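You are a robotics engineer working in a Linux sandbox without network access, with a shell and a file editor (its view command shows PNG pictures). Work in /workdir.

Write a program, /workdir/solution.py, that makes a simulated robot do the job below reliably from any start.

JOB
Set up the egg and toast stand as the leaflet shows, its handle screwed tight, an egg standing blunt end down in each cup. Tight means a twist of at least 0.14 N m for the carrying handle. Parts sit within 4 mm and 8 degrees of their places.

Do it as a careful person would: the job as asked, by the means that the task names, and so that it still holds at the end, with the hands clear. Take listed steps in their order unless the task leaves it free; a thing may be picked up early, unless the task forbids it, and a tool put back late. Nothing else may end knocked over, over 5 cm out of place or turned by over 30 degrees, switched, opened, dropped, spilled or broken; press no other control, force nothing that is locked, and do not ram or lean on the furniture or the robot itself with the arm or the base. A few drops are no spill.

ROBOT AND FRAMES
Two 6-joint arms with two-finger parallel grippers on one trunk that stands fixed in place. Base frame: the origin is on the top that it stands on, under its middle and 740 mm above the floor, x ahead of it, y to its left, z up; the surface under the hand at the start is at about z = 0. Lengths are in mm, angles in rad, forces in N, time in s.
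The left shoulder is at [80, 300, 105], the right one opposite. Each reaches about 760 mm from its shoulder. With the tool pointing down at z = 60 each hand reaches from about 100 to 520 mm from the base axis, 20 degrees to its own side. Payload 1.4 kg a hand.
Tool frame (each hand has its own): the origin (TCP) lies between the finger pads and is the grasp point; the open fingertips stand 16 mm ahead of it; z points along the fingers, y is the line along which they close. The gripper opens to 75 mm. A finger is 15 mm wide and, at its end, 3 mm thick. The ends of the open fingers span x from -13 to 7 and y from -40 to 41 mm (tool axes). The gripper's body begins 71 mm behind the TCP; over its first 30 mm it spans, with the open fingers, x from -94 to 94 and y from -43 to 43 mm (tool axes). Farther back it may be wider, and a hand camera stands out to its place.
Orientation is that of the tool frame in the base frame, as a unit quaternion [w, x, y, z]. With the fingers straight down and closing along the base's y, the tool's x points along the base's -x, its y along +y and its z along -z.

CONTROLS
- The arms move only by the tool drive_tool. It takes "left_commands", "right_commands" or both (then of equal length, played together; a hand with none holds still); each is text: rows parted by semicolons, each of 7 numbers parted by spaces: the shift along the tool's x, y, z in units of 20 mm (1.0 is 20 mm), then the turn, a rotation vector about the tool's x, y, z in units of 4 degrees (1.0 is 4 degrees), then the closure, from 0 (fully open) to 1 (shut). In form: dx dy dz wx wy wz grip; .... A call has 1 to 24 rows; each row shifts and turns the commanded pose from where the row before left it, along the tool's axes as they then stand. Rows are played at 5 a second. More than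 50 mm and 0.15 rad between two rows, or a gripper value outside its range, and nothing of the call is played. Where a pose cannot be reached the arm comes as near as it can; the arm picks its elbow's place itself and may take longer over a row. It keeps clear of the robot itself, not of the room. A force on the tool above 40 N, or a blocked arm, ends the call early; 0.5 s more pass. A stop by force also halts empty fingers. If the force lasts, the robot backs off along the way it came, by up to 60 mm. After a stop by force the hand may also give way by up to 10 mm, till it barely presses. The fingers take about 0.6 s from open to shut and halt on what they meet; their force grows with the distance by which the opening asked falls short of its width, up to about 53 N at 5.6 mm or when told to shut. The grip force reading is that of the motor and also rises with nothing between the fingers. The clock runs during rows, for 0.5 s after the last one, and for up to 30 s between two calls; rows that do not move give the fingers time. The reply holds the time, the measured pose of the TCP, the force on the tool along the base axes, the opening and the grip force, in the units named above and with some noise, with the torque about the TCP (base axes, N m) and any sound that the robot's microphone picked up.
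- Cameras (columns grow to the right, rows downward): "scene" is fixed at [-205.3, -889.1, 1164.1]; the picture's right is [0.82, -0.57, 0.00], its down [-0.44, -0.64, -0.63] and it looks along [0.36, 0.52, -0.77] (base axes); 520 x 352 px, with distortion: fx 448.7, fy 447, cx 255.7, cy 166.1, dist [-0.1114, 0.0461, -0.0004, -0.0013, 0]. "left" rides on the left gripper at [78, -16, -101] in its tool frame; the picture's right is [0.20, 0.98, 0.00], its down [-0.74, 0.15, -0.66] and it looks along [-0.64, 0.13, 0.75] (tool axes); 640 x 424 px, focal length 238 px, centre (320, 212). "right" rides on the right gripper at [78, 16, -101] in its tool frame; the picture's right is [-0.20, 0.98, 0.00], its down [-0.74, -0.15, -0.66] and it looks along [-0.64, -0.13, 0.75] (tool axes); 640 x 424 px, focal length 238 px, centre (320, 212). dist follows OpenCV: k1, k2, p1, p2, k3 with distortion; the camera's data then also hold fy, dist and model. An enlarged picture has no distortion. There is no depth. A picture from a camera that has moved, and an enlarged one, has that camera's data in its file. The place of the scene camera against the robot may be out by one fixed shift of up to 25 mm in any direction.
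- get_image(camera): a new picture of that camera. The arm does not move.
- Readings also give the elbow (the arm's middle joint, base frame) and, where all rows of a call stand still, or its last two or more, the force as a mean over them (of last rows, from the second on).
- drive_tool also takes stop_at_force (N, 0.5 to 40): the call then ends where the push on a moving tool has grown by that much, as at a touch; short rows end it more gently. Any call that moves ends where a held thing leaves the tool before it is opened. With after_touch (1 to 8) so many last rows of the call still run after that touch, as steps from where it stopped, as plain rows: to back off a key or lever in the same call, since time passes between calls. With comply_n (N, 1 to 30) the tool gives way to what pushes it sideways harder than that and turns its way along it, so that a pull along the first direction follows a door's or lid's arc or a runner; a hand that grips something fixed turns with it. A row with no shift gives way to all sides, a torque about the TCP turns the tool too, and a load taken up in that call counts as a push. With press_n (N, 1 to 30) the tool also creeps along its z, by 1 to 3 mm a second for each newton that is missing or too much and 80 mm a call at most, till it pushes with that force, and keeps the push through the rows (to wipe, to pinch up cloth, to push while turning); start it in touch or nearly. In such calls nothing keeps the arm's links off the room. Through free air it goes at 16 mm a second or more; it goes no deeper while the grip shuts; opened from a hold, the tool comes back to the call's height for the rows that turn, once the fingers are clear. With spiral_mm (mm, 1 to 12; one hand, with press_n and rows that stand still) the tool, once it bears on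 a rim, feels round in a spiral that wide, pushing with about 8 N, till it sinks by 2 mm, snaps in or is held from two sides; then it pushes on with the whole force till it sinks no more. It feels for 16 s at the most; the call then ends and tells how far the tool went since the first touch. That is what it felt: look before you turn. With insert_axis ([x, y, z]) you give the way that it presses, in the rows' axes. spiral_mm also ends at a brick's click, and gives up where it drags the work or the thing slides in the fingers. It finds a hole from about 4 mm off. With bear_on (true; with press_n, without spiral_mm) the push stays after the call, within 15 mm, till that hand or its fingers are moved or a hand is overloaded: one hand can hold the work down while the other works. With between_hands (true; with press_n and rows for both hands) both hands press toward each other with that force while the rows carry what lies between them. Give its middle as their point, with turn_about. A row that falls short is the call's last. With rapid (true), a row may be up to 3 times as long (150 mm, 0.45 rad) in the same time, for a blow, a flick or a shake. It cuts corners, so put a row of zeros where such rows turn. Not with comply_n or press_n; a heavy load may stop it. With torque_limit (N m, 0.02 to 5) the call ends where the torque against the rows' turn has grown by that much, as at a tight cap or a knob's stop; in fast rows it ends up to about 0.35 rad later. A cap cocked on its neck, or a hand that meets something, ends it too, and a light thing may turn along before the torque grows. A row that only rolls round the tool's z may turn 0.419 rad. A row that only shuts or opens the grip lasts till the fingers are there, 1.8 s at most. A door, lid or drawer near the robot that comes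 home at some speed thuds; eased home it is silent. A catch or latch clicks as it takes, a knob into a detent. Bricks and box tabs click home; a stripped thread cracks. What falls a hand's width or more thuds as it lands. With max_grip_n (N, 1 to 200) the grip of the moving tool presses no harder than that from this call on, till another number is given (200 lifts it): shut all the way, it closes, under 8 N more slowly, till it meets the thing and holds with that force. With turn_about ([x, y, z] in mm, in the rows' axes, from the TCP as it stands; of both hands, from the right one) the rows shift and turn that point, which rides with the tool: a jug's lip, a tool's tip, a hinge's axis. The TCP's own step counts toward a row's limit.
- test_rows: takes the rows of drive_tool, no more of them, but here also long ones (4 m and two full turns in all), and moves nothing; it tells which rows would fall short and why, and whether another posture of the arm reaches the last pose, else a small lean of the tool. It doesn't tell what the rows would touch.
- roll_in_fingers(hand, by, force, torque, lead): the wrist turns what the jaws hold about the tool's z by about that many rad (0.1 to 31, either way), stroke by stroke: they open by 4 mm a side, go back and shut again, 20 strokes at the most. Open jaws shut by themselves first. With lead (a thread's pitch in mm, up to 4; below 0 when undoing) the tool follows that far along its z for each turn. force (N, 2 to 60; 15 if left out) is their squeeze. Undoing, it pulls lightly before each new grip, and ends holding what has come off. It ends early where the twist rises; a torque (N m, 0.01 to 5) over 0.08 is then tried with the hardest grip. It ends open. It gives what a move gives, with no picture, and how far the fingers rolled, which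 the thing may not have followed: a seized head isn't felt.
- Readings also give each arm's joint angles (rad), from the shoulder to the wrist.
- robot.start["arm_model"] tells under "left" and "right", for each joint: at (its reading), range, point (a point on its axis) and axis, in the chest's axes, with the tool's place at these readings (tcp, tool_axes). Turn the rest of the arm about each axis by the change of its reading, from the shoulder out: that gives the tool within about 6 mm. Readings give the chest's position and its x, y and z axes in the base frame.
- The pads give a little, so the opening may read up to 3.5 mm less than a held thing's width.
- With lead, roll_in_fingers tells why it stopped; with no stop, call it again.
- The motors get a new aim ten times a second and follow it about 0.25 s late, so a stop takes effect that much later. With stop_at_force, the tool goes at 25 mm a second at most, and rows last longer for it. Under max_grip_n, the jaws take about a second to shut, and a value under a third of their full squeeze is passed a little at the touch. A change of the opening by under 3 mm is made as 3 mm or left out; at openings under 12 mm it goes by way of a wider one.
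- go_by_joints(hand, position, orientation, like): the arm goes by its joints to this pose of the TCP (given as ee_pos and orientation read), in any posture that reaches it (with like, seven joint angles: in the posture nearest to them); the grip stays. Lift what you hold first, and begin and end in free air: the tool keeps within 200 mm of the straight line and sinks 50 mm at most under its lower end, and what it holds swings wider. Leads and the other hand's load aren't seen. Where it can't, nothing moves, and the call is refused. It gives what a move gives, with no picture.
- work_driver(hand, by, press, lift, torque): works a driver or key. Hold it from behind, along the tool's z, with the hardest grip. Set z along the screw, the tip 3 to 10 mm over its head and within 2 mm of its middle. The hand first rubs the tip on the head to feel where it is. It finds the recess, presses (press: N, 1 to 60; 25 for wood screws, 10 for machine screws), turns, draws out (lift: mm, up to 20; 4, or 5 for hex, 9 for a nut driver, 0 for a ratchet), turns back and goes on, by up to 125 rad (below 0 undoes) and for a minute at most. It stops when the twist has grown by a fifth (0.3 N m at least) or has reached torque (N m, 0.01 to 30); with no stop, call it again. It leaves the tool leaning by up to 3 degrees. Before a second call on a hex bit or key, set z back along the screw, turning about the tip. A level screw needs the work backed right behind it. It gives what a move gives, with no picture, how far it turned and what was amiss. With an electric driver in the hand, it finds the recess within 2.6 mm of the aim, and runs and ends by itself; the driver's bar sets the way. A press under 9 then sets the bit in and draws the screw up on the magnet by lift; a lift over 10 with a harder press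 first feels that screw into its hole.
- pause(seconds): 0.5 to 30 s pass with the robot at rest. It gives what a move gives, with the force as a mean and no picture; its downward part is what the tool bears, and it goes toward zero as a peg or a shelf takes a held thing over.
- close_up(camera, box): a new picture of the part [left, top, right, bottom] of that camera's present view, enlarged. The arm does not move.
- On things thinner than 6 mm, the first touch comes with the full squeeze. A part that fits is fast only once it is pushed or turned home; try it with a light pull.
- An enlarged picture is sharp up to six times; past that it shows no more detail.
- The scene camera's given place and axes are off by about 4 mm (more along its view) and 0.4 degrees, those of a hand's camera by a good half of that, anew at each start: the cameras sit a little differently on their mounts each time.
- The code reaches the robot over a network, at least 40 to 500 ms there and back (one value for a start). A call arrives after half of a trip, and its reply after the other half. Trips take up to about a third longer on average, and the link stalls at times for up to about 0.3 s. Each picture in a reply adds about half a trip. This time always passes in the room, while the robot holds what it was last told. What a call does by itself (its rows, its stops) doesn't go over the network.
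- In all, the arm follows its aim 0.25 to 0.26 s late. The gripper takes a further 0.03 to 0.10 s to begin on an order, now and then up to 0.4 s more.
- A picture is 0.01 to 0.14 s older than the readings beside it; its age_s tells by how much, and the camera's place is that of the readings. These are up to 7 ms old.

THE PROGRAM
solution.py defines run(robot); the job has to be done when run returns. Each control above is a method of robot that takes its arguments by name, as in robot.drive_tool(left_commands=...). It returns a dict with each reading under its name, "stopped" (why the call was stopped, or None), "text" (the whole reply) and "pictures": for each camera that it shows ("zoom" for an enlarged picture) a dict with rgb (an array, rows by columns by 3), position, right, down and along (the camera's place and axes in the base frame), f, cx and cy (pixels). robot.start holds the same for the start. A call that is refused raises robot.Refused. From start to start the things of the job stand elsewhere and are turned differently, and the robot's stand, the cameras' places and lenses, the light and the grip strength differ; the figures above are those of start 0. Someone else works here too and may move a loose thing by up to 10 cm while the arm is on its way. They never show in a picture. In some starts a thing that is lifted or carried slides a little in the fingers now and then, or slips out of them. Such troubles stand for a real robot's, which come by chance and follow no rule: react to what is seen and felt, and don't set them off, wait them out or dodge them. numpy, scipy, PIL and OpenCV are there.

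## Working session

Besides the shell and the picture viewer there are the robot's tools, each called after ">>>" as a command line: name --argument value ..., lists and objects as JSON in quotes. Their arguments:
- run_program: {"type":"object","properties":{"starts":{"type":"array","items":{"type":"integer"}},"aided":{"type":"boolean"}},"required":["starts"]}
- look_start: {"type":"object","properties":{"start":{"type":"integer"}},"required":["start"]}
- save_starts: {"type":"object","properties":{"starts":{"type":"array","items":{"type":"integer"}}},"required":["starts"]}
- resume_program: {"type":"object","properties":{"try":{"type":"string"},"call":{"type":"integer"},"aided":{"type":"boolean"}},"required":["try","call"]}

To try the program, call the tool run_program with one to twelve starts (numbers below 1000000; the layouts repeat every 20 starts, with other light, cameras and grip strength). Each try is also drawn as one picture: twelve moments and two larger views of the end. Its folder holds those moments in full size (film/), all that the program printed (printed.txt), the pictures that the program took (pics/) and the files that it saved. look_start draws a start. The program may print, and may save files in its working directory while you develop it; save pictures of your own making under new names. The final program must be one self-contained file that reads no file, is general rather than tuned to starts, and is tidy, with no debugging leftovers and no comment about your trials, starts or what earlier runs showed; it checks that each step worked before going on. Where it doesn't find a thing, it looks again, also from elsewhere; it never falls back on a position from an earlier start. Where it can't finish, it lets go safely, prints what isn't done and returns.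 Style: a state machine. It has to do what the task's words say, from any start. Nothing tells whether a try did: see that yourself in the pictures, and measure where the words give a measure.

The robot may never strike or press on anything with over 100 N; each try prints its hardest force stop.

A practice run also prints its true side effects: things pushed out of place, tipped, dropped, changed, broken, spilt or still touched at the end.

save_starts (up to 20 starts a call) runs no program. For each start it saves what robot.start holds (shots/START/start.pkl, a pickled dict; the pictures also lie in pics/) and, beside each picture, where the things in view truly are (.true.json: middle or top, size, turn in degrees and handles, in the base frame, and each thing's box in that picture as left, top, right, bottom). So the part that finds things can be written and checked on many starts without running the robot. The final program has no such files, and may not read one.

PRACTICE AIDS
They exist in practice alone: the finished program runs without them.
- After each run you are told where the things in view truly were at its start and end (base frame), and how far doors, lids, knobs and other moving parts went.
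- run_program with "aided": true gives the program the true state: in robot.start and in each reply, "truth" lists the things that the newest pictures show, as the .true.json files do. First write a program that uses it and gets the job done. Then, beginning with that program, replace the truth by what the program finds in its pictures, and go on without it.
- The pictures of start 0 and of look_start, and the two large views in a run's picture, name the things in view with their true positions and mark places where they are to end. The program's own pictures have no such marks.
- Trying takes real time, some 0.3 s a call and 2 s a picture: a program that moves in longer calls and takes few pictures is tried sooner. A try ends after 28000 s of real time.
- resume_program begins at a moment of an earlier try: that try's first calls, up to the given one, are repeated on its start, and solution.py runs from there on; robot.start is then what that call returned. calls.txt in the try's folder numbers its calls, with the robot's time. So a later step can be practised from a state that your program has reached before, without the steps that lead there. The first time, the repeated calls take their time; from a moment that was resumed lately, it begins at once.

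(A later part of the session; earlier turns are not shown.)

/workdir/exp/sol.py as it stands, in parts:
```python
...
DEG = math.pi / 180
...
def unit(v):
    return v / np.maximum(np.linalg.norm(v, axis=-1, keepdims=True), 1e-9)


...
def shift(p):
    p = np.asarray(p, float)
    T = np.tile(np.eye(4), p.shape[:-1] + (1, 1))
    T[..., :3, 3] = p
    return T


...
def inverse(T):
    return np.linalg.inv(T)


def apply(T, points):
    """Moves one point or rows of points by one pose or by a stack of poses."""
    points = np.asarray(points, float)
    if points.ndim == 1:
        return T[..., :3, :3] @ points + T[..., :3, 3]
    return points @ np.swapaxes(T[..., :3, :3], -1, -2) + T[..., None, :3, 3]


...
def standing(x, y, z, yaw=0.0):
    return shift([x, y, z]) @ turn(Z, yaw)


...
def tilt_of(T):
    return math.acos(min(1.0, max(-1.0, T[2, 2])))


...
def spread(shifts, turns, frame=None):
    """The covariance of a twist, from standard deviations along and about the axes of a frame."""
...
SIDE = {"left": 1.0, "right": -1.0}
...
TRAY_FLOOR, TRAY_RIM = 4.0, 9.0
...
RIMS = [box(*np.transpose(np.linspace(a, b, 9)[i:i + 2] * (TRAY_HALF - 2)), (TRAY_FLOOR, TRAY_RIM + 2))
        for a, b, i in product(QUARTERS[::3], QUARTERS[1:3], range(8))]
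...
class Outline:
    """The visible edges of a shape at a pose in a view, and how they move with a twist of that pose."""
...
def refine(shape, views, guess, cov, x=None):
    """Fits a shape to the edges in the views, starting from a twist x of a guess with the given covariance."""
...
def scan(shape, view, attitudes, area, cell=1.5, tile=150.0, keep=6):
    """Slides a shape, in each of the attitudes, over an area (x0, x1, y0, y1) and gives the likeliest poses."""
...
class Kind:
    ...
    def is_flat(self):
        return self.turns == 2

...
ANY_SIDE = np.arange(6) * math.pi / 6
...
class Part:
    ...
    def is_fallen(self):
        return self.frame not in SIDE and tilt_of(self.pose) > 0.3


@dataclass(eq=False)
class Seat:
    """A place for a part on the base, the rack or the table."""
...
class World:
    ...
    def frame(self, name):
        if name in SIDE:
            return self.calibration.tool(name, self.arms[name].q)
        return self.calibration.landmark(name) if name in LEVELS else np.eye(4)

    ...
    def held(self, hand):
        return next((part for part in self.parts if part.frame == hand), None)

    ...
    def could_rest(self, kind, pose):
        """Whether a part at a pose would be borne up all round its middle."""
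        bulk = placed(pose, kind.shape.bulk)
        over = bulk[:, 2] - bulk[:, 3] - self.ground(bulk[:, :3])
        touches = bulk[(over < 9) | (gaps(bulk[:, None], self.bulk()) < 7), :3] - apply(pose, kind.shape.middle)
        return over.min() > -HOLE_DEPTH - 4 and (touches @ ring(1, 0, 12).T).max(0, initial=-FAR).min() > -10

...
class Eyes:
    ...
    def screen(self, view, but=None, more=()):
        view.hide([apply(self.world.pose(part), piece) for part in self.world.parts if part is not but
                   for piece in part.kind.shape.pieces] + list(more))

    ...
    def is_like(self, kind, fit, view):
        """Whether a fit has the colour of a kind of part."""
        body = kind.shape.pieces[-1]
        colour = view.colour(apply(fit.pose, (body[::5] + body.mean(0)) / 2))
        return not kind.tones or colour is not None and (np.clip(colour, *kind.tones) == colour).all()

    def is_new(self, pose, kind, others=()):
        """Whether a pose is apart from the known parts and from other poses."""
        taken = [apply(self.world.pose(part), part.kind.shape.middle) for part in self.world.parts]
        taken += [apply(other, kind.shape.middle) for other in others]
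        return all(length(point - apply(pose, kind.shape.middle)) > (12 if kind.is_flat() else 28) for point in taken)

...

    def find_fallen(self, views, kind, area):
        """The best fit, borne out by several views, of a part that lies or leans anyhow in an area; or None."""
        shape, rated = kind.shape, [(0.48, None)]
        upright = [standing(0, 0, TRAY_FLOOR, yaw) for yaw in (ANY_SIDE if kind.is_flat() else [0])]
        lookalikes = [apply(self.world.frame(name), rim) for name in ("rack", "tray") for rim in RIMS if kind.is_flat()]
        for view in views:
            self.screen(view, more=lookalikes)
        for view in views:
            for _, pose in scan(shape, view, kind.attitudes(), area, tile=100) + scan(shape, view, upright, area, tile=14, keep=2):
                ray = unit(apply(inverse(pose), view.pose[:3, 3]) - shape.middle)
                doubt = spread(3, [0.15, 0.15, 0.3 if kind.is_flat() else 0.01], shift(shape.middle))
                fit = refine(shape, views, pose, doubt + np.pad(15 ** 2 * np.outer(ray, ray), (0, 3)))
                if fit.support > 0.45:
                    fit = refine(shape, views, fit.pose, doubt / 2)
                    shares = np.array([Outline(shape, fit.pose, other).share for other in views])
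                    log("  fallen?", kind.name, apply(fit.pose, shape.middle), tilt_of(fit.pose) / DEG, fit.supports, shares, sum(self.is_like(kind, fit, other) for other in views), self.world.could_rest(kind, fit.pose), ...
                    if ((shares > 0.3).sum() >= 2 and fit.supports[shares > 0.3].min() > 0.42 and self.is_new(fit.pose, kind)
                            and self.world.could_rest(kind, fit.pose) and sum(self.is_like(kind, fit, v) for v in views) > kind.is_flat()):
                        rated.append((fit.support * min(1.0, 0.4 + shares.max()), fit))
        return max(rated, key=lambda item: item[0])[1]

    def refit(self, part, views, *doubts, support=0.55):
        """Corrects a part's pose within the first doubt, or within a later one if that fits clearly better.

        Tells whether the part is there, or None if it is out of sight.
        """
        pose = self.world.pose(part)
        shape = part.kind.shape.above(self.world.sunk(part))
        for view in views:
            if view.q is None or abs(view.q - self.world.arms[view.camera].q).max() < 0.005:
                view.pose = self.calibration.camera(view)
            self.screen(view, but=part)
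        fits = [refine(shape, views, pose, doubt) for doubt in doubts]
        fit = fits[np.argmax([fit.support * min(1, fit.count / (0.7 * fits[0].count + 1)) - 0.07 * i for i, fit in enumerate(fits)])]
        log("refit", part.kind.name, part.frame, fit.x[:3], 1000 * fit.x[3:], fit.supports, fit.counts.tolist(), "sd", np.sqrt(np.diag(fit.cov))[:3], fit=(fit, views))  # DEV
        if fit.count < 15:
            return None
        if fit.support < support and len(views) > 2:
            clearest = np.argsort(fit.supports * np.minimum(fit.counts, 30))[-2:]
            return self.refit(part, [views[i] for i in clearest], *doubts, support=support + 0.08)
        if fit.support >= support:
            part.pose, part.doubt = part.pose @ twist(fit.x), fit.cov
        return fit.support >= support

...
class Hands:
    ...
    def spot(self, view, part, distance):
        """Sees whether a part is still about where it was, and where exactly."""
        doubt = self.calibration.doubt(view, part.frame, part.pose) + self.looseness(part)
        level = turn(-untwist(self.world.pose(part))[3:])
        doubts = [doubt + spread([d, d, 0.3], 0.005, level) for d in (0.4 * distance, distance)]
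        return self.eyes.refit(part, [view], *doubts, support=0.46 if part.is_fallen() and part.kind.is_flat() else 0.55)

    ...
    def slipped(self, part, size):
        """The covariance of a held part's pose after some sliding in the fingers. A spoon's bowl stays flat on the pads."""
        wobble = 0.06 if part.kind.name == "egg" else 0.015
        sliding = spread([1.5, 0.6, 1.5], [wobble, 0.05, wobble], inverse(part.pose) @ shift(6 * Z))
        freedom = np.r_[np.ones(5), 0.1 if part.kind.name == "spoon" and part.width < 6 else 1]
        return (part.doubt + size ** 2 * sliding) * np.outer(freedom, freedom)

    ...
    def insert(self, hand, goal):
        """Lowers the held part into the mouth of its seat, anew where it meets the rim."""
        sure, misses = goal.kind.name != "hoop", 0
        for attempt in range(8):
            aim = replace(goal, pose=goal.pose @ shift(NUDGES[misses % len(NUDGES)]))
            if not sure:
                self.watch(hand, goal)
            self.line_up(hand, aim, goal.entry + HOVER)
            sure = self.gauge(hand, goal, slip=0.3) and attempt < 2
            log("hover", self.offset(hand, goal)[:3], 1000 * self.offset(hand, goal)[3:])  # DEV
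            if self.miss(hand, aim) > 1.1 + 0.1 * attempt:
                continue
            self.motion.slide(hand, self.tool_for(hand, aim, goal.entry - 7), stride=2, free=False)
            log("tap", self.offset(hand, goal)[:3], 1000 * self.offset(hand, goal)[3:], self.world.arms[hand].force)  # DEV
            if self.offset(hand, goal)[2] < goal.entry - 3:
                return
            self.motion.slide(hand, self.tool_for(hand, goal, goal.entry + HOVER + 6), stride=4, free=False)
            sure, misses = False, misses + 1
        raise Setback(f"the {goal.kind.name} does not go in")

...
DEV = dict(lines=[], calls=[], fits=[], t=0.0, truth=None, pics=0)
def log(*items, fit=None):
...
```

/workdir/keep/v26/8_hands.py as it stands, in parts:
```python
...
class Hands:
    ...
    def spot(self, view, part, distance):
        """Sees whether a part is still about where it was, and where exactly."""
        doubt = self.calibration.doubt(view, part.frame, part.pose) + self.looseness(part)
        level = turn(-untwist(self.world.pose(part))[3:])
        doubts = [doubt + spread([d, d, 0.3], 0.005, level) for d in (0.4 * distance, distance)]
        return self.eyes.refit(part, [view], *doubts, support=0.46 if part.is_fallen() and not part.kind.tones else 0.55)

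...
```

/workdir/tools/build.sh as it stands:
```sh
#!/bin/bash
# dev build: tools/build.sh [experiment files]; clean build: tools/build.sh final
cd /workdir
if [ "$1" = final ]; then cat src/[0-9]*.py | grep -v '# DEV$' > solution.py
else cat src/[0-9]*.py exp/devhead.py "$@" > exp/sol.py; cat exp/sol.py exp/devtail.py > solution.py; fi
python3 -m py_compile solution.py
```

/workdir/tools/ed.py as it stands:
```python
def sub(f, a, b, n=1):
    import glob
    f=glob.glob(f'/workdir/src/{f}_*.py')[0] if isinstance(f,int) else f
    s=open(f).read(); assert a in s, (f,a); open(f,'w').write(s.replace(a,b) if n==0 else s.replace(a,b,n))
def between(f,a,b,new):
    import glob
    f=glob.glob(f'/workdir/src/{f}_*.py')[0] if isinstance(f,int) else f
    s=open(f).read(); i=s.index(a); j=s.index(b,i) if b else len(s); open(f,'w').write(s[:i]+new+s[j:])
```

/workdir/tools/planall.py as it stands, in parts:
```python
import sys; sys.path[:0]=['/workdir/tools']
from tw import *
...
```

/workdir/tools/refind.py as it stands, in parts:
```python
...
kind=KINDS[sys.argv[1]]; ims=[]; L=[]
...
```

```bash
cd /workdir && cat > /tmp/e.py <<'E'
import sys; sys.path.insert(0,'/workdir/tools')
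from ed import *
sub(8,'part.is_fallen() and part.kind.is_flat()','part.is_fallen() and not part.kind.tones')
between(7,'    def find_fallen','    def refit','''    def is_credible(self, kind, fit, views, shares):
        """Whether several views bear out a fit as a part that was not known before, and that could rest where it is."""
        return ((shares > 0.3).sum() >= 2 and fit.supports[shares > 0.3].min() > 0.42
                and sum(self.is_like(kind, fit, view) for view in views) >= (2 if kind.is_flat() else 1)
                and self.is_new(fit.pose, kind) and self.world.could_rest(kind, fit.pose))

    def find_fallen(self, views, kind, area):
        """The best fit of a part that lies, leans or stands anyhow in an area; or None."""
        shape, guesses, rated = kind.shape, [], [(0.55 if kind.tones else 0.48, None)]
        upright = [standing(0, 0, TRAY_FLOOR, yaw) for yaw in (ANY_SIDE if kind.is_flat() else [0])]
        lookalikes = [apply(self.world.frame(name), rim) for name in ("rack", "tray") for rim in RIMS if kind.is_flat()]
        for view in views:
            self.screen(view, more=lookalikes)
            for attitudes, tile, keep in ((kind.attitudes(), 100, 6), (upright, 14, 2)):
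                guesses += [(view, pose) for _, pose in scan(shape, view, attitudes, area, tile=tile, keep=keep)]
        for view, pose in guesses:
            ray = unit(apply(inverse(pose), view.pose[:3, 3]) - shape.middle)
            doubt = spread(3, [0.15, 0.15, 0.3 if kind.is_flat() else 0.01], shift(shape.middle))
            fit = refine(shape, views, pose, doubt + np.pad(15 ** 2 * np.outer(ray, ray), (0, 3)))
            if fit.support > 0.45:
                fit = refine(shape, views, fit.pose, doubt / 2)
                shares = np.array([Outline(shape, fit.pose, other).share for other in views])
                log("  fallen?", kind.name, apply(fit.pose, shape.middle), tilt_of(fit.pose) / DEG, fit.supports, shares, sum(self.is_like(kind, fit, other) for other in views), self.world.could_rest(kind, fit.pose), fit=(fit, views))  # DEV
                if self.is_credible(kind, fit, views, shares):
                    rated.append((fit.support * min(1.0, 0.4 + shares.max()), fit))
        return max(rated, key=lambda item: item[0])[1]

''')
sub(8,'''        sure, misses = goal.kind.name != "hoop", 0
''','''        sure, misses = goal.kind.name != "hoop" and not self.world.held(hand).fumbled_by, 0
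''')
E
python3 /tmp/e.py; tools/build.sh; cd tools; V=1 OMP_NUM_THREADS=1 python3 refind.py cup 28:7 2>&1 | cut -c1-220 | tail -14; awk '($1>=478 && $1<=496)' ../runs/028_start7/log.txt | grep -v sight | cut -c1-150 | head -30
```

```text
28:7 461 7s ([377.0, -371.0, 24.0], 95, 'roll', -1, [0.77, 0.93, 0.88]) | old 467 764s FALLEN cup [377.6 -370.9 24.0] 95.15 83.68 [0.78 0.93 0.88] #337
0 0s   fallen? cup [377.4 -371.0 24.3] 95.13 [0.77 0.93 0.88] [1.00 0.99 1.00] 3 True #6
0 0s   fallen? cup [379.1 -436.7 12.0] 23.60 [0.58 0.00 0.63] [0.36 0.15 0.23] 0 True #7
0 0s   fallen? cup [459.4 -518.2 14.2] 28.03 [0.72 0.30 0.56] [0.24 0.32 0.29] 0 True #8
0 0s   fallen? cup [377.4 -371.0 24.3] 95.13 [0.77 0.93 0.88] [1.00 0.99 1.00] 3 True #9
0 0s   fallen? cup [377.4 -371.0 24.3] 95.15 [0.77 0.93 0.88] [1.00 0.99 1.00] 3 True #10
0 0s   fallen? cup [549.3 -362.8 25.9] 104.58 [0.00 0.00 0.46] [0.00 0.00 1.00] 0 True #11
28:7 490 7s None | old 496 822s FALLEN cup [150.0 -562.2 19.3] 72.53 99.58 [0.57 0.83 0.87] #375
0 0s   fallen? cup [148.5 -561.8 21.3] 68.80 [0.43 0.22 0.70] [1.00 1.00 1.00] 3 True #16
0 0s   fallen? cup [247.7 -640.9 16.8] 47.45 [0.67 0.93 0.00] [0.43 0.13 0.08] 0 True #17
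0 0s   fallen? cup [238.0 -641.0 16.5] 15.94 [0.69 0.74 0.12] [0.35 0.23 0.06] 0 True #18
0 0s   fallen? cup [152.5 -561.2 16.3] 74.72 [0.31 0.85 0.87] [1.00 1.00 1.00] 3 True #19
0 0s   fallen? cup [152.5 -561.2 16.3] 74.77 [0.32 0.82 0.87] [1.00 1.00 1.00] 3 True #20
478 794s refit cup right [0.08 2.23 0.38] [-7.1 -24.5 -2.2] [0.95] [80] sd [0.14 0.26 0.18] #359
480 798s refit cup right [0.20 0.07 -0.12] [9.8 -8.4 -7.4] [0.79] [82] sd [0.06 0.09 0.06] #360
485 806s == check
487 806s refit cup table [-2.1 -4.7 -1.7] [15.6 -130.7 -42.0] [0.44 0.53] [111, 45] sd [0.07 0.14 0.08] #361
487 806s SETBACK the cup is not where it was let go
487 806s == recover
490 812s == choose
490 812s == look_for_part
496 822s refit cup base [0.00 0.00 0.00] [0.00 0.00 0.00] [0.00 0.00 0.00] [0, 0, 0] sd [1.1 1.1 3.0] #369
496 822s refit cup base [0.00 0.00 0.00] [0.00 0.00 0.00] [0.00 0.00 0.00] [0, 0, 0] sd [1.1 1.1 3.0] #370
496 822s refit cup base [0.00 0.00 0.00] [0.00 0.00 0.00] [0.00 0.00 0.00] [0, 0, 0] sd [1.1 1.1 3.0] #371
496 822s   fallen? cup [150.0 -562.2 19.3] 72.53 [0.57 0.83 0.87] [1.00 1.00 1.00] 3 True #372
496 822s   fallen? cup [150.3 -562.1 18.8] 72.75 [0.53 0.88 0.87] [1.00 1.00 1.00] 3 True #373
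496 822s   fallen? cup [150.2 -562.1 19.0] 72.67 [0.55 0.84 0.86] [1.00 1.00 1.00] 3 True #374
496 822s FALLEN cup [150.0 -562.2 19.3] 72.53 99.58 [0.57 0.83 0.87] #375
496 822s refit egg table [-0.76 2.33 -0.78] [19.5 -5.0 0.3] [1.00] [42] sd [1.10 0.51 0.93] #376
496 822s refit cup table [0.32 2.47 -0.31] [-8.7 3.0 0.4] [0.90] [109] sd [0.35 0.32 0.54] #377
496 822s refit cup table [-0.96 0.86 1.95] [-8.6 2.2 -0.7] [0.75] [100] sd [0.50 0.41 0.58] #378
496 822s refit cup table [2.49 1.05 0.61] [20.3 -25.3 1.3] [0.91] [115] sd [0.35 0.84 0.20] #379
496 822s refit cup table [0.24 -0.43 0.96] [-10.6 4.1 0.1] [0.95] [112] sd [0.59 0.33 0.74] #380
496 822s refit cup table [-3.1 -2.3 -0.6] [-15.5 16.6 3.2] [0.92] [78] sd [0.46 1.04 0.18] #381
496 822s refit egg table [0.36 0.07 0.02] [8.1 -16.9 0.3] [1.00] [49] sd [1.05 0.80 0.64] #382
496 822s refit cup table [0.10 -2.23 -0.19] [11.5 -2.3 -0.1] [0.89] [114] sd [0.73 0.51 0.69] #383
496 822s refit cup table [-1.65 -2.16 -0.21] [15.0 -10.9 -0.5] [0.98] [114] sd [0.66 0.49 0.69] #384
496 822s refit cup table [-0.06 0.53 -0.24] [20.1 -6.9 -1.2] [0.86] [77] sd [0.81 0.91 0.23] #385
496 822s == choose
496 822s PLAN cup right 44.50 30 [0.0 4.9 44.9] to base [-93.0 40.0] 0 True 3.24
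496 822s == fetch
```

```bash
cd /workdir && cat > /tmp/e.py <<'E'
import sys; sys.path.insert(0,'/workdir/tools')
from ed import *
sub(7,'''        return ((shares > 0.3).sum() >= 2 and fit.supports[shares > 0.3].min() > 0.42
''','''        supports = np.sort(fit.supports[shares > 0.3])
        return (len(supports) >= 2 and (supports[0] > 0.42 or supports[-2] > 0.75)
''')
sub(8,'''goal.kind.name != "hoop" and not self.world.held(hand).fumbled_by, 0''','''not goal.kind.is_flat() or self.world.held(hand).is_held_by_bowl(), 0''')
sub(8,'''0.1 if part.kind.name == "spoon" and part.width < 6 else 1''','''0.1 if part.is_held_by_bowl() else 1''')
sub(5,'''        return self.frame not in SIDE and tilt_of(self.pose) > 0.3
''','''        return self.frame not in SIDE and tilt_of(self.pose) > 0.3

    def is_held_by_bowl(self):
        return self.kind.name == "spoon" and self.width < 6
''')
E
python3 /tmp/e.py; awk '($1>=1048 && $1<=1108)' runs/028_start0/log.txt | grep -v -e sight -e lined | cut -c1-150 | head -42
```

```text
1048 2035s refit spoon right [-5.1 1.1 2.7] [6.4 44.4 -7.8] [0.85 0.70] [26, 88] sd [0.06 0.32 0.10] #1101
1048 2035s rests [-5.3 0.3 15.5] [-21.9 49.0 -30.1]
1048 2035s SETBACK the spoon does not go home
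1048 2035s == recover
1054 2048s == place
1055 2048s refit spoon right [-0.01 0.02 0.01] [0.16 0.32 -0.64] [0.96] [24] sd [0.06 0.31 0.10] #1106
1055 2048s SETBACK the spoon cannot be seated as it is held
1055 2048s == recover
1059 2054s == divert
1059 2054s == place
1060 2054s refit spoon right [-0.01 -0.05 0.01] [-0.58 0.31 -1.03] [1.00] [24] sd [0.06 0.31 0.10] #1111
1062 2057s refit spoon right [0.30 -1.52 0.37] [-15.5 -1.6 3.0] [0.86] [28] sd [1.03 0.27 1.08] #1113
1064 2060s refit spoon right [0.57 0.08 -0.10] [0.9 -5.8 -0.7] [0.93] [28] sd [0.84 0.26 1.02] #1115
1064 2060s hover [0.0 1.6 18.8] [1.68 -2.54 -0.43]
1067 2062s refit spoon right [0.01 -0.18 0.07] [-2.08 -0.54 -0.17] [0.92] [26] sd [0.87 0.29 0.99] #1117
1067 2062s hover [0.2 0.3 18.8] [0.49 -0.31 -0.30]
1068 2064s tap [0.9 -1.8 15.3] [-10.2 -1.9 -3.3] [-0.5 -0.8 4.4]
1070 2072s watch [-1.33 0.32 1.51 0.65 -0.33 1.20]
1072 2072s refit spoon right [0.91 0.14 0.68] [0.9 -12.0 -8.0] [0.96 0.61] [26, 95] sd [0.11 0.20 0.16] #1120
1075 2075s refit spoon right [0.06 -0.09 0.09] [-1.03 -0.83 0.26] [0.96 0.66] [26, 93] sd [0.12 0.24 0.14] #1123
1075 2075s hover [0.3 0.8 18.7] [0.1 -6.6 -3.6]
1076 2077s tap [0.2 -1.1 15.8] [-11.9 -6.1 -3.1] [-0.5 -0.1 4.1]
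1082 2082s refit spoon right [-0.10 0.02 -0.11] [0.56 1.67 -2.03] [0.96 0.56] [26, 102] sd [0.13 0.26 0.13] #1126
1082 2082s hover [-0.9 1.1 19.7] [1.3 3.4 -0.6]
1083 2084s tap [-0.2 0.1 16.0] [-7.8 4.8 -2.1] [0.6 -0.1 4.7]
1087 2087s refit spoon right [-0.07 0.06 -0.16] [1.34 1.32 -0.83] [0.92 0.65] [26, 95] sd [0.12 0.21 0.13] #1129
1087 2087s hover [-0.5 0.2 18.0] [4.4 5.0 -3.4]
1088 2089s tap [-1.0 -2.3 15.9] [-11.0 7.7 -2.2] [-0.6 0.0 6.1]
1092 2092s refit spoon right [-0.03 0.15 0.09] [1.53 -0.40 -2.22] [0.92 0.68] [26, 93] sd [0.13 0.27 0.14] #1132
1092 2092s hover [0.3 0.0 17.6] [1.18 -0.28 0.10]
1093 2094s tap [0.4 -0.9 15.9] [-7.1 -0.1 -4.4] [0.8 -0.3 3.9]
1097 2096s refit spoon right [-0.01 -0.04 -0.20] [0.51 1.22 -2.23] [0.93 0.63] [28, 92] sd [0.12 0.24 0.12] #1135
1097 2096s hover [-1.2 0.5 18.6] [1.02 2.42 -1.69]
1098 2099s tap [-1.1 -2.9 16.1] [-12.9 3.5 -5.1] [0.6 -0.2 4.5]
1106 2106s refit spoon right [-0.09 0.11 -0.01] [1.57 0.42 -2.06] [1.00 0.65] [28, 92] sd [0.12 0.23 0.13] #1138
1106 2106s hover [-1.1 1.0 17.7] [4.6 3.5 -2.5]
1107 2108s tap [0.1 -2.7 15.8] [-15.3 3.1 -1.4] [-0.4 0.9 4.2]
1108 2109s SETBACK the spoon does not go in
1108 2109s == recover
```

```bash
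cd /workdir && tools/build.sh && python3 tools/lint.py && cd tools && (time OMP_NUM_THREADS=1 timeout 500 python3 planfallen.py 1 spoon 2>&1 | cut -c1-200 | tail -12) 2>&1 & cd /workdir/tools; sleep 5; OMP_NUM_THREADS=1 timeout 540 python3 planall.py 2>&1 | cut -c1-220 | tail -22; wait
```

```text
unused: ['force']
unused local contact {'tilt'}
attr? outline mean 227
2359 lines; longest 133
spoon R50*r/8>R10 R90*t_/8>R62*r>R10 L90*t_/8>R46*b>R5 R46*r/8>R10 R38*b/8>R5 L65/8 R75*t_/8>L65 L65/8 R90*t_/8>L62 R46*b/8>R10 L90*t_/8>L65 R65*r/8>R5 R50*r/8>R15 L58/8 L90*t_/8>L62 L42*r/8>R10 R42*b

real	1m48.458s
user	1m47.459s
sys	0m0.398s
0  R20:2 | Rw36*b:5 R8:5 Rw48:6 L52:13 Rw52:8 | R10:7 | R8:3 | R0:8 | R5:3 R15:3 R25:3 R40:5 worst 1.8s 10s
1  R5:1 | R8*b:3 R8:5 R12*b:4 R8:5 R20:5 R28:7 | R10:6 | R0:6 | R8:8 | R5:2 R15:2 R15:2 R15*r:2 R0:2 worst 2.8s 9s
2  R10:2 | R8:9 Rw48:5 L32:7 L32:6 | R0:4 | R8:2 | R0:7 | R5:2 R15:2 R20:3 R35:4 worst 2.0s 7s
3 [1] R10:1 | R20*b:4 R8:5 Rw44:5 R32:7 R48:9 | R40:7 | XX | R0:8 | R0:2 R15:2 R10:2 R20:2 worst 1.8s 6s
4 [1] R20:2 | L28*b:5 R8:5 Rw48:5 L32:7 L28:6 | R0:5 | XX | R8:8 | R15:3 R15:3 R25:3 R40:4 worst 3.0s 8s
5  R25:3 | Rw32:11 Lw48:6 R48:9 Lw44:7 | R40:4 | R0:3 | R8:8 | R15:4 R10:5 R25:5 L40:4 worst 1.2s 6s
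6  R30:3 | Lw52:9 Rw52:6 L28:6 L32:6 | R0:4 | R8:3 | R0:8 | R15:3 L30:4 R25:4 R35:4 worst 2.0s 7s
7  R15:2 | Rw32*b:5 R8:5 Rw48:5 R48:9 Rw52:7 | R0:5 | R24:3 | R8:8 | R15:2 R15:3 R15:2 R30:4 worst 1.7s 7s
8  R25:3 | Rw36*b:5 R8:5 Rw52:6 Rw52*b:8 R0:6 L48:9 | R0:5 | R24:3 | R8:8 | R15:3 R15:3 R25:3 R40:5 worst 1.6s 8s
9  R5:1 | R0:5 R8:6 R4:3 R8:4 | R10:6 | R8:2 | R0:7 | R10:2 R10:2 R5:2 R10:3 worst 1.7s 6s
10  R20:2 | Rw32*b:5 R8:5 Rw52:5 L36:7 L32:7 | R0:5 | R8:2 | R8:8 | R5:2 R15:2 R25:3 R35:4 worst 2.7s 10s
11  R10:1 | R8:7 Rw48:5 R20:6 Rw44:7 | R0:4 | R0:3 | R0:7 | R15:2 R15:3 R15:2 R25:3 worst 2.0s 8s
12  R15:2 | R24*b:4 R8:5 Rw48:5 R44:9 Rw48:7 | R0:5 | R24:3 | R8:8 | R5:2 R15:2 R15:2 R25:4 worst 2.5s 10s
13  R15:2 | R28*b:4 R8:5 Rw48:5 R48:9 Rw48:7 | R0:5 | R24:3 | R8:8 | R15:2 R15:3 R20:3 R30:4 worst 2.4s 8s
14 [1] R5:1 | Lw52:7 Rw48:5 R24:5 R32:7 | R40:5 | XX | R0:7 | R10:2 R10:2 R15:3 R25:3 worst 1.8s 6s
15  R25:2 | Rw48*b:5 R8:5 Rw52:5 L32:6 L32:6 | R10:6 | R8:2 | R8:8 | R5:3 R15:3 R25:3 R40:4 worst 2.0s 7s
16  R20:2 | R28*b:5 R8:5 Rw48:5 L32:7 L28:6 | R10:4 | R24:3 | R8:8 | R15:2 R15:3 R20:3 R35:4 worst 2.1s 8s
17  R15:2 | Lw48:7 Rw40:7 Lw44:8 Rw40:8 | R40:5 | R0:3 | R8:8 | R15:3 R10:5 L35:5 R25:4 worst 1.2s 7s
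18  R15:2 | R8:10 Rw48:5 L48:10 L32:6 | R0:4 | R8:2 | R0:8 | R15:2 R15:2 R25:4 R35:5 worst 1.7s 8s
19  R15:2 | Lw48:6 Rw40:7 Lw44:7 R36:7 | R10:4 | R8:2 | R0:8 | R5:3 R10:3 R20:3 R30:5 worst 1.3s 6s
```

>>> run_program --starts '[200,201,202,203,205,206,207,218]'

```text
start 200: the program ran to its end; ended at 1336 s after 721 calls; force stops 0; side effects: none; picture: runs/029_start200/film.png
truly, at the start (base frame, mm): cruet base middle [367.0, -199.0, 17.0], turned 175.0 degrees; toast hoop middle [436.0, 212.0, 47.0], turned -92.0 degrees; egg cup middle [267.0, -386.0, 25.0], turned -92.0 degrees; boiled egg middle [457.0, -394.0, 31.0], turned -92.0 degrees; egg spoon middle [263.0, 213.0, 57.0], turned -92.0 degrees; toast hoop middle [435.0, 167.0, 47.0], turned -92.0 degrees; egg cup middle [265.0, -468.0, 25.0], turned -92.0 degrees; boiled egg middle [379.0, -392.0, 31.0], turned -92.0 degrees; egg spoon middle [261.0, 153.0, 57.0], turned -92.0 degrees; toast hoop middle [433.0, 122.0, 47.0], turned -92.0 degrees; egg cup middle [228.0, -562.0, 25.0], turned -155.0 degrees; boiled egg middle [455.0, -474.0, 31.0], turned -92.0 degrees; egg spoon middle [259.0, 93.0, 57.0], turned -92.0 degrees; toast hoop middle [432.0, 77.0, 47.0], turned -92.0 degrees; egg cup middle [323.0, -549.0, 25.0], turned -9.0 degrees; boiled egg middle [377.0, -472.0, 31.0], turned -92.0 degrees
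truly, at the end (base frame, mm): cruet base middle [367.0, -199.0, 17.0], turned 175.0 degrees; toast hoop middle [321.0, -195.0, 51.0], turned 175.0 degrees; egg cup middle [463.0, -167.0, 29.0], turned 39.0 degrees; boiled egg middle [278.0, -152.0, 63.0], turned -7.0 degrees; egg spoon middle [324.0, -254.0, 61.0], turned 175.0 degrees; toast hoop middle [415.0, -204.0, 51.0], turned 175.0 degrees; egg cup middle [457.0, -247.0, 29.0], turned -51.0 degrees; boiled egg middle [463.0, -167.0, 63.0], turned -61.0 degrees; egg spoon middle [334.0, -137.0, 61.0], turned 175.0 degrees; toast hoop middle [342.0, -197.0, 51.0], turned 175.0 degrees; egg cup middle [277.0, -152.0, 29.0], turned 19.0 degrees; boiled egg middle [272.0, -231.0, 63.0], turned -83.0 degrees; egg spoon middle [400.0, -261.0, 61.0], turned 175.0 degrees; toast hoop middle [392.0, -202.0, 51.0], turned 175.0 degrees; egg cup middle [271.0, -231.0, 29.0], turned 62.0 degrees; boiled egg middle [457.0, -247.0, 63.0], turned -36.0 degrees
Setback: the right arm has no free way
The stand is set up.

start 201: the program ran to its end; ended at 2396 s after 1268 calls; force stops 0; side effects: none; picture: runs/029_start201/film.png
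truly, at the start (base frame, mm): cruet base middle [264.0, -287.0, 17.0], turned 176.0 degrees; toast hoop middle [385.0, 98.0, 47.0], turned -90.0 degrees; egg cup middle [223.0, -497.0, 25.0], turned -90.0 degrees; boiled egg middle [413.0, -500.0, 31.0], turned -90.0 degrees; egg spoon middle [212.0, 93.0, 57.0], turned -90.0 degrees; toast hoop middle [386.0, 53.0, 47.0], turned -90.0 degrees; egg cup middle [223.0, -580.0, 25.0], turned -90.0 degrees; boiled egg middle [335.0, -500.0, 31.0], turned -90.0 degrees; egg spoon middle [213.0, 33.0, 57.0], turned -90.0 degrees; toast hoop middle [386.0, 8.0, 47.0], turned -90.0 degrees; egg cup middle [53.0, -645.0, 21.0], turned 142.0 degrees; boiled egg middle [413.0, -580.0, 31.0], turned -90.0 degrees; egg spoon middle [213.0, -27.0, 57.0], turned -90.0 degrees; toast hoop middle [386.0, -37.0, 47.0], turned -90.0 degrees; egg cup middle [303.0, -649.0, 25.0], turned 14.0 degrees; boiled egg middle [335.0, -580.0, 31.0], turned -90.0 degrees
truly, at the end (base frame, mm): cruet base middle [264.0, -287.0, 17.0], turned 176.0 degrees; toast hoop middle [242.0, -286.0, 51.0], turned 176.0 degrees; egg cup middle [359.0, -253.0, 29.0], turned -19.0 degrees; boiled egg middle [174.0, -240.0, 63.0], turned -92.0 degrees; egg spoon middle [221.0, -343.0, 61.0], turned 176.0 degrees; toast hoop middle [315.0, -291.0, 51.0], turned -4.0 degrees; egg cup middle [353.0, -333.0, 29.0], turned -94.0 degrees; boiled egg middle [359.0, -254.0, 63.0], turned -64.0 degrees; egg spoon middle [230.0, -226.0, 61.0], turned 176.0 degrees; toast hoop middle [237.0, -277.0, 27.0], turned -16.0 degrees; egg cup middle [174.0, -240.0, 29.0], turned -12.0 degrees; boiled egg middle [168.0, -320.0, 63.0], turned 131.0 degrees; egg spoon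 middle [298.0, -349.0, 61.0], turned 176.0 degrees; toast hoop middle [289.0, -288.0, 51.0], turned -4.0 degrees; egg cup middle [168.0, -319.0, 29.0], turned 98.0 degrees; boiled egg middle [354.0, -334.0, 63.0], turned -96.0 degrees
Setback: the hoop is not where it was let go
Setback: something is in the way of the hoop
Setback: the hoop does not go home
Setback: the hoop does not go home
Setback: the hoop is not where it was let go
Setback: the hoop does not go home
Setback: the hoop does not go home
Setback: the hoop does not go home
Setback: the hoop cannot be seated as it is held
Setback: the hoop cannot be seated as it is held
Setback: the right arm was stopped: out of reach
Setback: the right arm was stopped: out of reach
Setback: the right arm was stopped: out of reach
Setback: the right arm was stopped: out of reach
Setback: the right arm was stopped: out of reach
Setback: the right arm was stopped: out of reach
Setback: the right arm was stopped: out of reach
Setback: the right arm was stopped: out of reach
Setback: the right arm was stopped: out of reach
Setback: the right arm was stopped: out of reach
Setback: the right arm was stopped: out of reach
Setback: the cup is not where it was
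Not done: hoop.

start 202: the program ran to its end; ended at 1004 s after 670 calls; force stops 0; side effects: none; picture: runs/029_start202/film.png
truly, at the start (base frame, mm): cruet base middle [298.0, -197.0, 17.0], turned -164.0 degrees; toast hoop middle [361.0, 213.0, 47.0], turned -92.0 degrees; egg cup middle [193.0, -391.0, 25.0], turned -87.0 degrees; boiled egg middle [383.0, -384.0, 31.0], turned -87.0 degrees; egg spoon middle [188.0, 214.0, 57.0], turned -92.0 degrees; toast hoop middle [359.0, 168.0, 47.0], turned -92.0 degrees; egg cup middle [198.0, -474.0, 25.0], turned -87.0 degrees; boiled egg middle [305.0, -388.0, 31.0], turned -87.0 degrees; egg spoon middle [186.0, 154.0, 57.0], turned -92.0 degrees; toast hoop middle [358.0, 123.0, 47.0], turned -92.0 degrees; egg cup middle [211.0, -588.0, 25.0], turned 104.0 degrees; boiled egg middle [388.0, -464.0, 31.0], turned -87.0 degrees; egg spoon middle [184.0, 94.0, 57.0], turned -92.0 degrees; toast hoop middle [356.0, 78.0, 47.0], turned -92.0 degrees; egg cup middle [276.0, -549.0, 25.0], turned 5.0 degrees; boiled egg middle [310.0, -468.0, 31.0], turned -87.0 degrees
truly, at the end (base frame, mm): cruet base middle [298.0, -197.0, 17.0], turned -164.0 degrees; toast hoop middle [344.0, -184.0, 51.0], turned -164.0 degrees; egg cup middle [376.0, -133.0, 29.0], turned -26.0 degrees; boiled egg middle [377.0, -133.0, 63.0], turned -101.0 degrees; egg spoon middle [277.0, -265.0, 61.0], turned -164.0 degrees; toast hoop middle [252.0, -211.0, 51.0], turned -164.0 degrees; egg cup middle [398.0, -210.0, 29.0], turned -71.0 degrees; boiled egg middle [220.0, -261.0, 64.0], turned -59.0 degrees; egg spoon middle [246.0, -151.0, 61.0], turned -164.0 degrees; toast hoop middle [274.0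, -205.0, 51.0], turned -164.0 degrees; egg cup middle [198.0, -184.0, 29.0], turned 91.0 degrees; boiled egg middle [198.0, -184.0, 63.0], turned 77.0 degrees; egg spoon middle [350.0, -244.0, 61.0], turned -164.0 degrees; toast hoop middle [322.0, -191.0, 51.0], turned -164.0 degrees; egg cup middle [220.0, -262.0, 29.0], turned -67.0 degrees; boiled egg middle [398.0, -211.0, 64.0], turned 108.0 degrees
Setback: the right arm was stopped: stopped in row 5 (right hand): the held thing left the tool; the commanded pose is now the measured one
The stand is set up.

start 203: the program ran to its end; ended at 1047 s after 673 calls; force stops 0; side effects: none; picture: runs/029_start203/film.png
truly, at the start (base frame, mm): cruet base middle [311.0, -292.0, 17.0], turned 16.0 degrees; toast hoop middle [443.0, 110.0, 47.0], turned -90.0 degrees; egg cup middle [293.0, -463.0, 25.0], turned 171.0 degrees; boiled egg middle [463.0, -500.0, 31.0], turned -90.0 degrees; egg spoon middle [270.0, 105.0, 57.0], turned -90.0 degrees; toast hoop middle [443.0, 65.0, 47.0], turned -90.0 degrees; egg cup middle [273.0, -580.0, 25.0], turned -90.0 degrees; boiled egg middle [385.0, -500.0, 31.0], turned -90.0 degrees; egg spoon middle [270.0, 45.0, 57.0], turned -90.0 degrees; toast hoop middle [443.0, 20.0, 47.0], turned -90.0 degrees; egg cup middle [77.0, -516.0, 21.0], turned 138.0 degrees; boiled egg middle [463.0, -580.0, 31.0], turned -90.0 degrees; toast hoop middle [443.0, -25.0, 47.0], turned -90.0 degrees; egg cup middle [357.0, -667.0, 25.0], turned -90.0 degrees; boiled egg middle [385.0, -580.0, 31.0], turned -90.0 degrees; salt pot middle [491.0, -663.0, 33.0], turned -176.0 degrees
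truly, at the end (base frame, mm): cruet base middle [311.0, -292.0, 17.0], turned 16.0 degrees; toast hoop middle [264.0, -304.0, 51.0], turned -164.0 degrees; egg cup middle [389.0, -227.0, 29.0], turned -144.0 degrees; boiled egg middle [233.0, -355.0, 63.0], turned 77.0 degrees; egg spoon middle [258.0, -245.0, 61.0], turned -164.0 degrees; toast hoop middle [358.0, -279.0, 51.0], turned -164.0 degrees; egg cup middle [233.0, -355.0, 29.0], turned -149.0 degrees; boiled egg middle [411.0, -305.0, 63.0], turned 165.0 degrees; egg spoon middle [291.0, -359.0, 61.0], turned -164.0 degrees; toast hoop middle [287.0, -299.0, 51.0], turned -164.0 degrees; egg cup middle [411.0, -305.0, 29.0], turned -114.0 degrees; boiled egg middle [211.0, -279.0, 64.0], turned -89.0 degrees; egg spoon middle [331.0, -225.0, 61.0], turned -164.0 degrees; toast hoop middle [336.0, -285.0, 51.0], turned -164.0 degrees; egg cup middle [210.0, -279.0, 29.0], turned -60.0 degrees; boiled egg middle [389.0, -227.0, 63.0], turned 106.0 degrees
The stand is set up.

start 205: the program ran to its end; ended at 1009 s after 687 calls; force stops 0; side effects: none; picture: runs/029_start205/film.png
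truly, at the start (base frame, mm): cruet base middle [389.0, -189.0, 17.0], turned -66.0 degrees; toast hoop middle [443.0, 210.0, 47.0], turned -90.0 degrees; egg cup middle [273.0, -397.0, 25.0], turned -90.0 degrees; boiled egg middle [463.0, -400.0, 31.0], turned -90.0 degrees; egg spoon middle [270.0, 205.0, 57.0], turned -90.0 degrees; toast hoop middle [443.0, 165.0, 47.0], turned -90.0 degrees; egg cup middle [273.0, -480.0, 25.0], turned -90.0 degrees; boiled egg middle [385.0, -400.0, 31.0], turned -90.0 degrees; egg spoon middle [270.0, 145.0, 57.0], turned -90.0 degrees; toast hoop middle [443.0, 120.0, 47.0], turned -90.0 degrees; egg cup middle [162.0, -481.0, 21.0], turned -33.0 degrees; boiled egg middle [463.0, -480.0, 31.0], turned -90.0 degrees; egg spoon middle [270.0, 85.0, 57.0], turned -90.0 degrees; toast hoop middle [443.0, 75.0, 47.0], turned -90.0 degrees; egg cup middle [357.0, -567.0, 25.0], turned -90.0 degrees; boiled egg middle [385.0, -480.0, 31.0], turned -90.0 degrees
truly, at the end (base frame, mm): cruet base middle [389.0, -189.0, 17.0], turned -66.0 degrees; toast hoop middle [379.0, -166.0, 51.0], turned -66.0 degrees; egg cup middle [387.0, -88.0, 29.0], turned -64.0 degrees; boiled egg middle [390.0, -291.0, 63.0], turned 159.0 degrees; egg spoon middle [319.0, -178.0, 61.0], turned -67.0 degrees; toast hoop middle [369.0, -145.0, 51.0], turned -66.0 degrees; egg cup middle [390.0, -290.0, 29.0], turned -111.0 degrees; boiled egg middle [387.0, -87.0, 63.0], turned -66.0 degrees; egg spoon middle [350.0, -248.0, 61.0], turned -66.0 degrees; toast hoop middle [409.0, -233.0, 51.0], turned -66.0 degrees; egg cup middle [463.0, -258.0, 29.0], turned 20.0 degrees; boiled egg middle [315.0, -120.0, 63.0], turned 115.0 degrees; egg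 spoon middle [427.0, -130.0, 61.0], turned -66.0 degrees; toast hoop middle [399.0, -212.0, 51.0], turned -67.0 degrees; egg cup middle [315.0, -120.0, 29.0], turned 37.0 degrees; boiled egg middle [463.0, -258.0, 64.0], turned -95.0 degrees
Setback: the cup is not where it was
The stand is set up.

start 206: the program ran to its end; ended at 1041 s after 649 calls; force stops 0; side effects: none; picture: runs/029_start206/film.png
truly, at the start (base frame, mm): cruet base middle [341.0, -132.0, 17.0], turned -128.0 degrees; toast hoop middle [443.0, 260.0, 47.0], turned -90.0 degrees; egg cup middle [273.0, -347.0, 25.0], turned -90.0 degrees; boiled egg middle [443.0, -314.0, 31.0], turned -174.0 degrees; egg spoon middle [270.0, 255.0, 57.0], turned -90.0 degrees; toast hoop middle [443.0, 215.0, 47.0], turned -90.0 degrees; egg cup middle [273.0, -430.0, 25.0], turned -90.0 degrees; boiled egg middle [385.0, -350.0, 31.0], turned -90.0 degrees; egg spoon middle [270.0, 195.0, 57.0], turned -90.0 degrees; toast hoop middle [443.0, 170.0, 47.0], turned -90.0 degrees; boiled egg middle [463.0, -430.0, 31.0], turned -90.0 degrees; egg spoon middle [270.0, 135.0, 57.0], turned -90.0 degrees; toast hoop middle [443.0, 125.0, 47.0], turned -90.0 degrees; egg cup middle [357.0, -517.0, 25.0], turned -90.0 degrees; boiled egg middle [385.0, -430.0, 31.0], turned -90.0 degrees; egg spoon middle [270.0, 75.0, 57.0], turned -90.0 degrees
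truly, at the end (base frame, mm): cruet base middle [341.0, -132.0, 17.0], turned -128.0 degrees; toast hoop middle [358.0, -110.0, 51.0], turned -128.0 degrees; egg cup middle [429.0, -84.0, 29.0], turned -98.0 degrees; boiled egg middle [430.0, -84.0, 63.0], turned -124.0 degrees; egg spoon middle [272.0, -125.0, 61.0], turned -128.0 degrees; toast hoop middle [371.0, -94.0, 51.0], turned -128.0 degrees; egg cup middle [315.0, -229.0, 29.0], turned -128.0 degrees; boiled egg middle [367.0, -34.0, 63.0], turned -56.0 degrees; egg spoon middle [364.0, -199.0, 61.0], turned -128.0 degrees; toast hoop middle [309.0, -172.0, 51.0], turned -128.0 degrees; egg cup middle [366.0, -34.0, 29.0], turned -56.0 degrees; boiled egg middle [252.0, -180.0, 64.0], turned -24.0 degrees; egg spoon middle [318.0, -65.0, 61.0], turned -128.0 degrees; toast hoop middle [326.0, -152.0, 51.0], turned -128.0 degrees; egg cup middle [253.0, -180.0, 29.0], turned -38.0 degrees; boiled egg middle [315.0, -230.0, 63.0], turned -158.0 degrees
The stand is set up.

start 207: the program ran to its end; ended at 1055 s after 698 calls; force stops 0; side effects: none; picture: runs/029_start207/film.png
truly, at the start (base frame, mm): cruet base middle [350.0, -270.0, 17.0], turned -6.0 degrees; toast hoop middle [435.0, 159.0, 47.0], turned -91.0 degrees; egg cup middle [263.0, -441.0, 25.0], turned -88.0 degrees; boiled egg middle [453.0, -437.0, 31.0], turned -88.0 degrees; egg spoon middle [262.0, 156.0, 57.0], turned -91.0 degrees; toast hoop middle [434.0, 114.0, 47.0], turned -91.0 degrees; egg cup middle [267.0, -547.0, 25.0], turned -141.0 degrees; boiled egg middle [375.0, -440.0, 31.0], turned -88.0 degrees; egg spoon middle [261.0, 96.0, 57.0], turned -91.0 degrees; toast hoop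 middle [434.0, 69.0, 47.0], turned -91.0 degrees; egg cup middle [236.0, -647.0, 25.0], turned 142.0 degrees; boiled egg middle [456.0, -517.0, 31.0], turned -88.0 degrees; egg spoon middle [260.0, 36.0, 57.0], turned -91.0 degrees; toast hoop middle [433.0, 24.0, 47.0], turned -91.0 degrees; boiled egg middle [378.0, -520.0, 31.0], turned -88.0 degrees; egg spoon middle [259.0, -24.0, 57.0], turned -91.0 degrees
truly, at the end (base frame, mm): cruet base middle [350.0, -270.0, 17.0], turned -6.0 degrees; toast hoop middle [303.0, -265.0, 51.0], turned 174.0 degrees; egg cup middle [447.0, -239.0, 29.0], turned -78.0 degrees; boiled egg middle [262.0, -221.0, 63.0], turned 145.0 degrees; egg spoon middle [307.0, -325.0, 61.0], turned 175.0 degrees; toast hoop middle [400.0, -276.0, 51.0], turned -6.0 degrees; egg cup middle [438.0, -319.0, 29.0], turned -162.0 degrees; boiled egg middle [447.0, -239.0, 63.0], turned -125.0 degrees; egg spoon middle [318.0, -207.0, 61.0], turned 174.0 degrees; toast hoop middle [322.0, -267.0, 51.0], turned 174.0 degrees; egg cup middle [262.0, -222.0, 29.0], turned -44.0 degrees; boiled egg middle [254.0, -301.0, 63.0], turned -152.0 degrees; egg spoon middle [382.0, -333.0, 61.0], turned 175.0 degrees; toast hoop middle [378.0, -273.0, 51.0], turned 174.0 degrees; egg cup middle [254.0, -301.0, 29.0], turned 10.0 degrees; boiled egg middle [438.0, -319.0, 63.0], turned -152.0 degrees
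Setback: something is in the way of the spoon
The stand is set up.

start 218: the program ran to its end; ended at 1149 s after 734 calls; force stops 0; side effects: none; picture: runs/029_start218/film.png
truly, at the start (base frame, mm): cruet base middle [313.0, -188.0, 17.0], turned -12.0 degrees; toast hoop middle [426.0, 193.0, 47.0], turned -98.0 degrees; egg cup middle [262.0, -378.0, 25.0], turned -93.0 degrees; boiled egg middle [451.0, -392.0, 31.0], turned -93.0 degrees; egg spoon middle [254.0, 213.0, 57.0], turned -98.0 degrees; toast hoop middle [420.0, 149.0, 47.0], turned -98.0 degrees; egg cup middle [257.0, -461.0, 25.0], turned -93.0 degrees; boiled egg middle [374.0, -388.0, 31.0], turned -93.0 degrees; egg spoon middle [246.0, 154.0, 57.0], turned -98.0 degrees; toast hoop middle [414.0, 104.0, 47.0], turned -98.0 degrees; egg cup middle [225.0, -527.0, 25.0], turned -30.0 degrees; boiled egg middle [447.0, -472.0, 31.0], turned -93.0 degrees; egg spoon middle [237.0, 94.0, 57.0], turned -98.0 degrees; toast hoop middle [407.0, 60.0, 47.0], turned -98.0 degrees; egg cup middle [366.0, -546.0, 25.0], turned -96.0 degrees; boiled egg middle [369.0, -467.0, 31.0], turned -93.0 degrees
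truly, at the end (base frame, mm): cruet base middle [313.0, -188.0, 17.0], turned -12.0 degrees; toast hoop middle [360.0, -198.0, 51.0], turned 168.0 degrees; egg cup middle [412.0, -167.0, 29.0], turned -44.0 degrees; boiled egg middle [230.0, -130.0, 64.0], turned -16.0 degrees; egg spoon middle [264.0, -238.0, 61.0], turned 168.0 degrees; toast hoop middle [265.0, -178.0, 51.0], turned 168.0 degrees; egg cup middle [230.0, -130.0, 29.0], turned 60.0 degrees; boiled egg middle [396.0, -246.0, 63.0], turned -119.0 degrees; egg spoon middle [338.0, -253.0, 61.0], turned 169.0 degrees; toast hoop middle [289.0, -183.0, 51.0], turned 168.0 degrees; egg cup middle [395.0, -245.0, 29.0], turned 64.0 degrees; boiled egg middle [214.0, -208.0, 63.0], turned 77.0 degrees; egg spoon middle [288.0, -122.0, 61.0], turned 169.0 degrees; toast hoop middle [337.0, -192.0, 51.0], turned 168.0 degrees; egg cup middle [214.0, -208.0, 29.0], turned 117.0 degrees; boiled egg middle [412.0, -166.0, 63.0], turned -33.0 degrees
The stand is set up.
```

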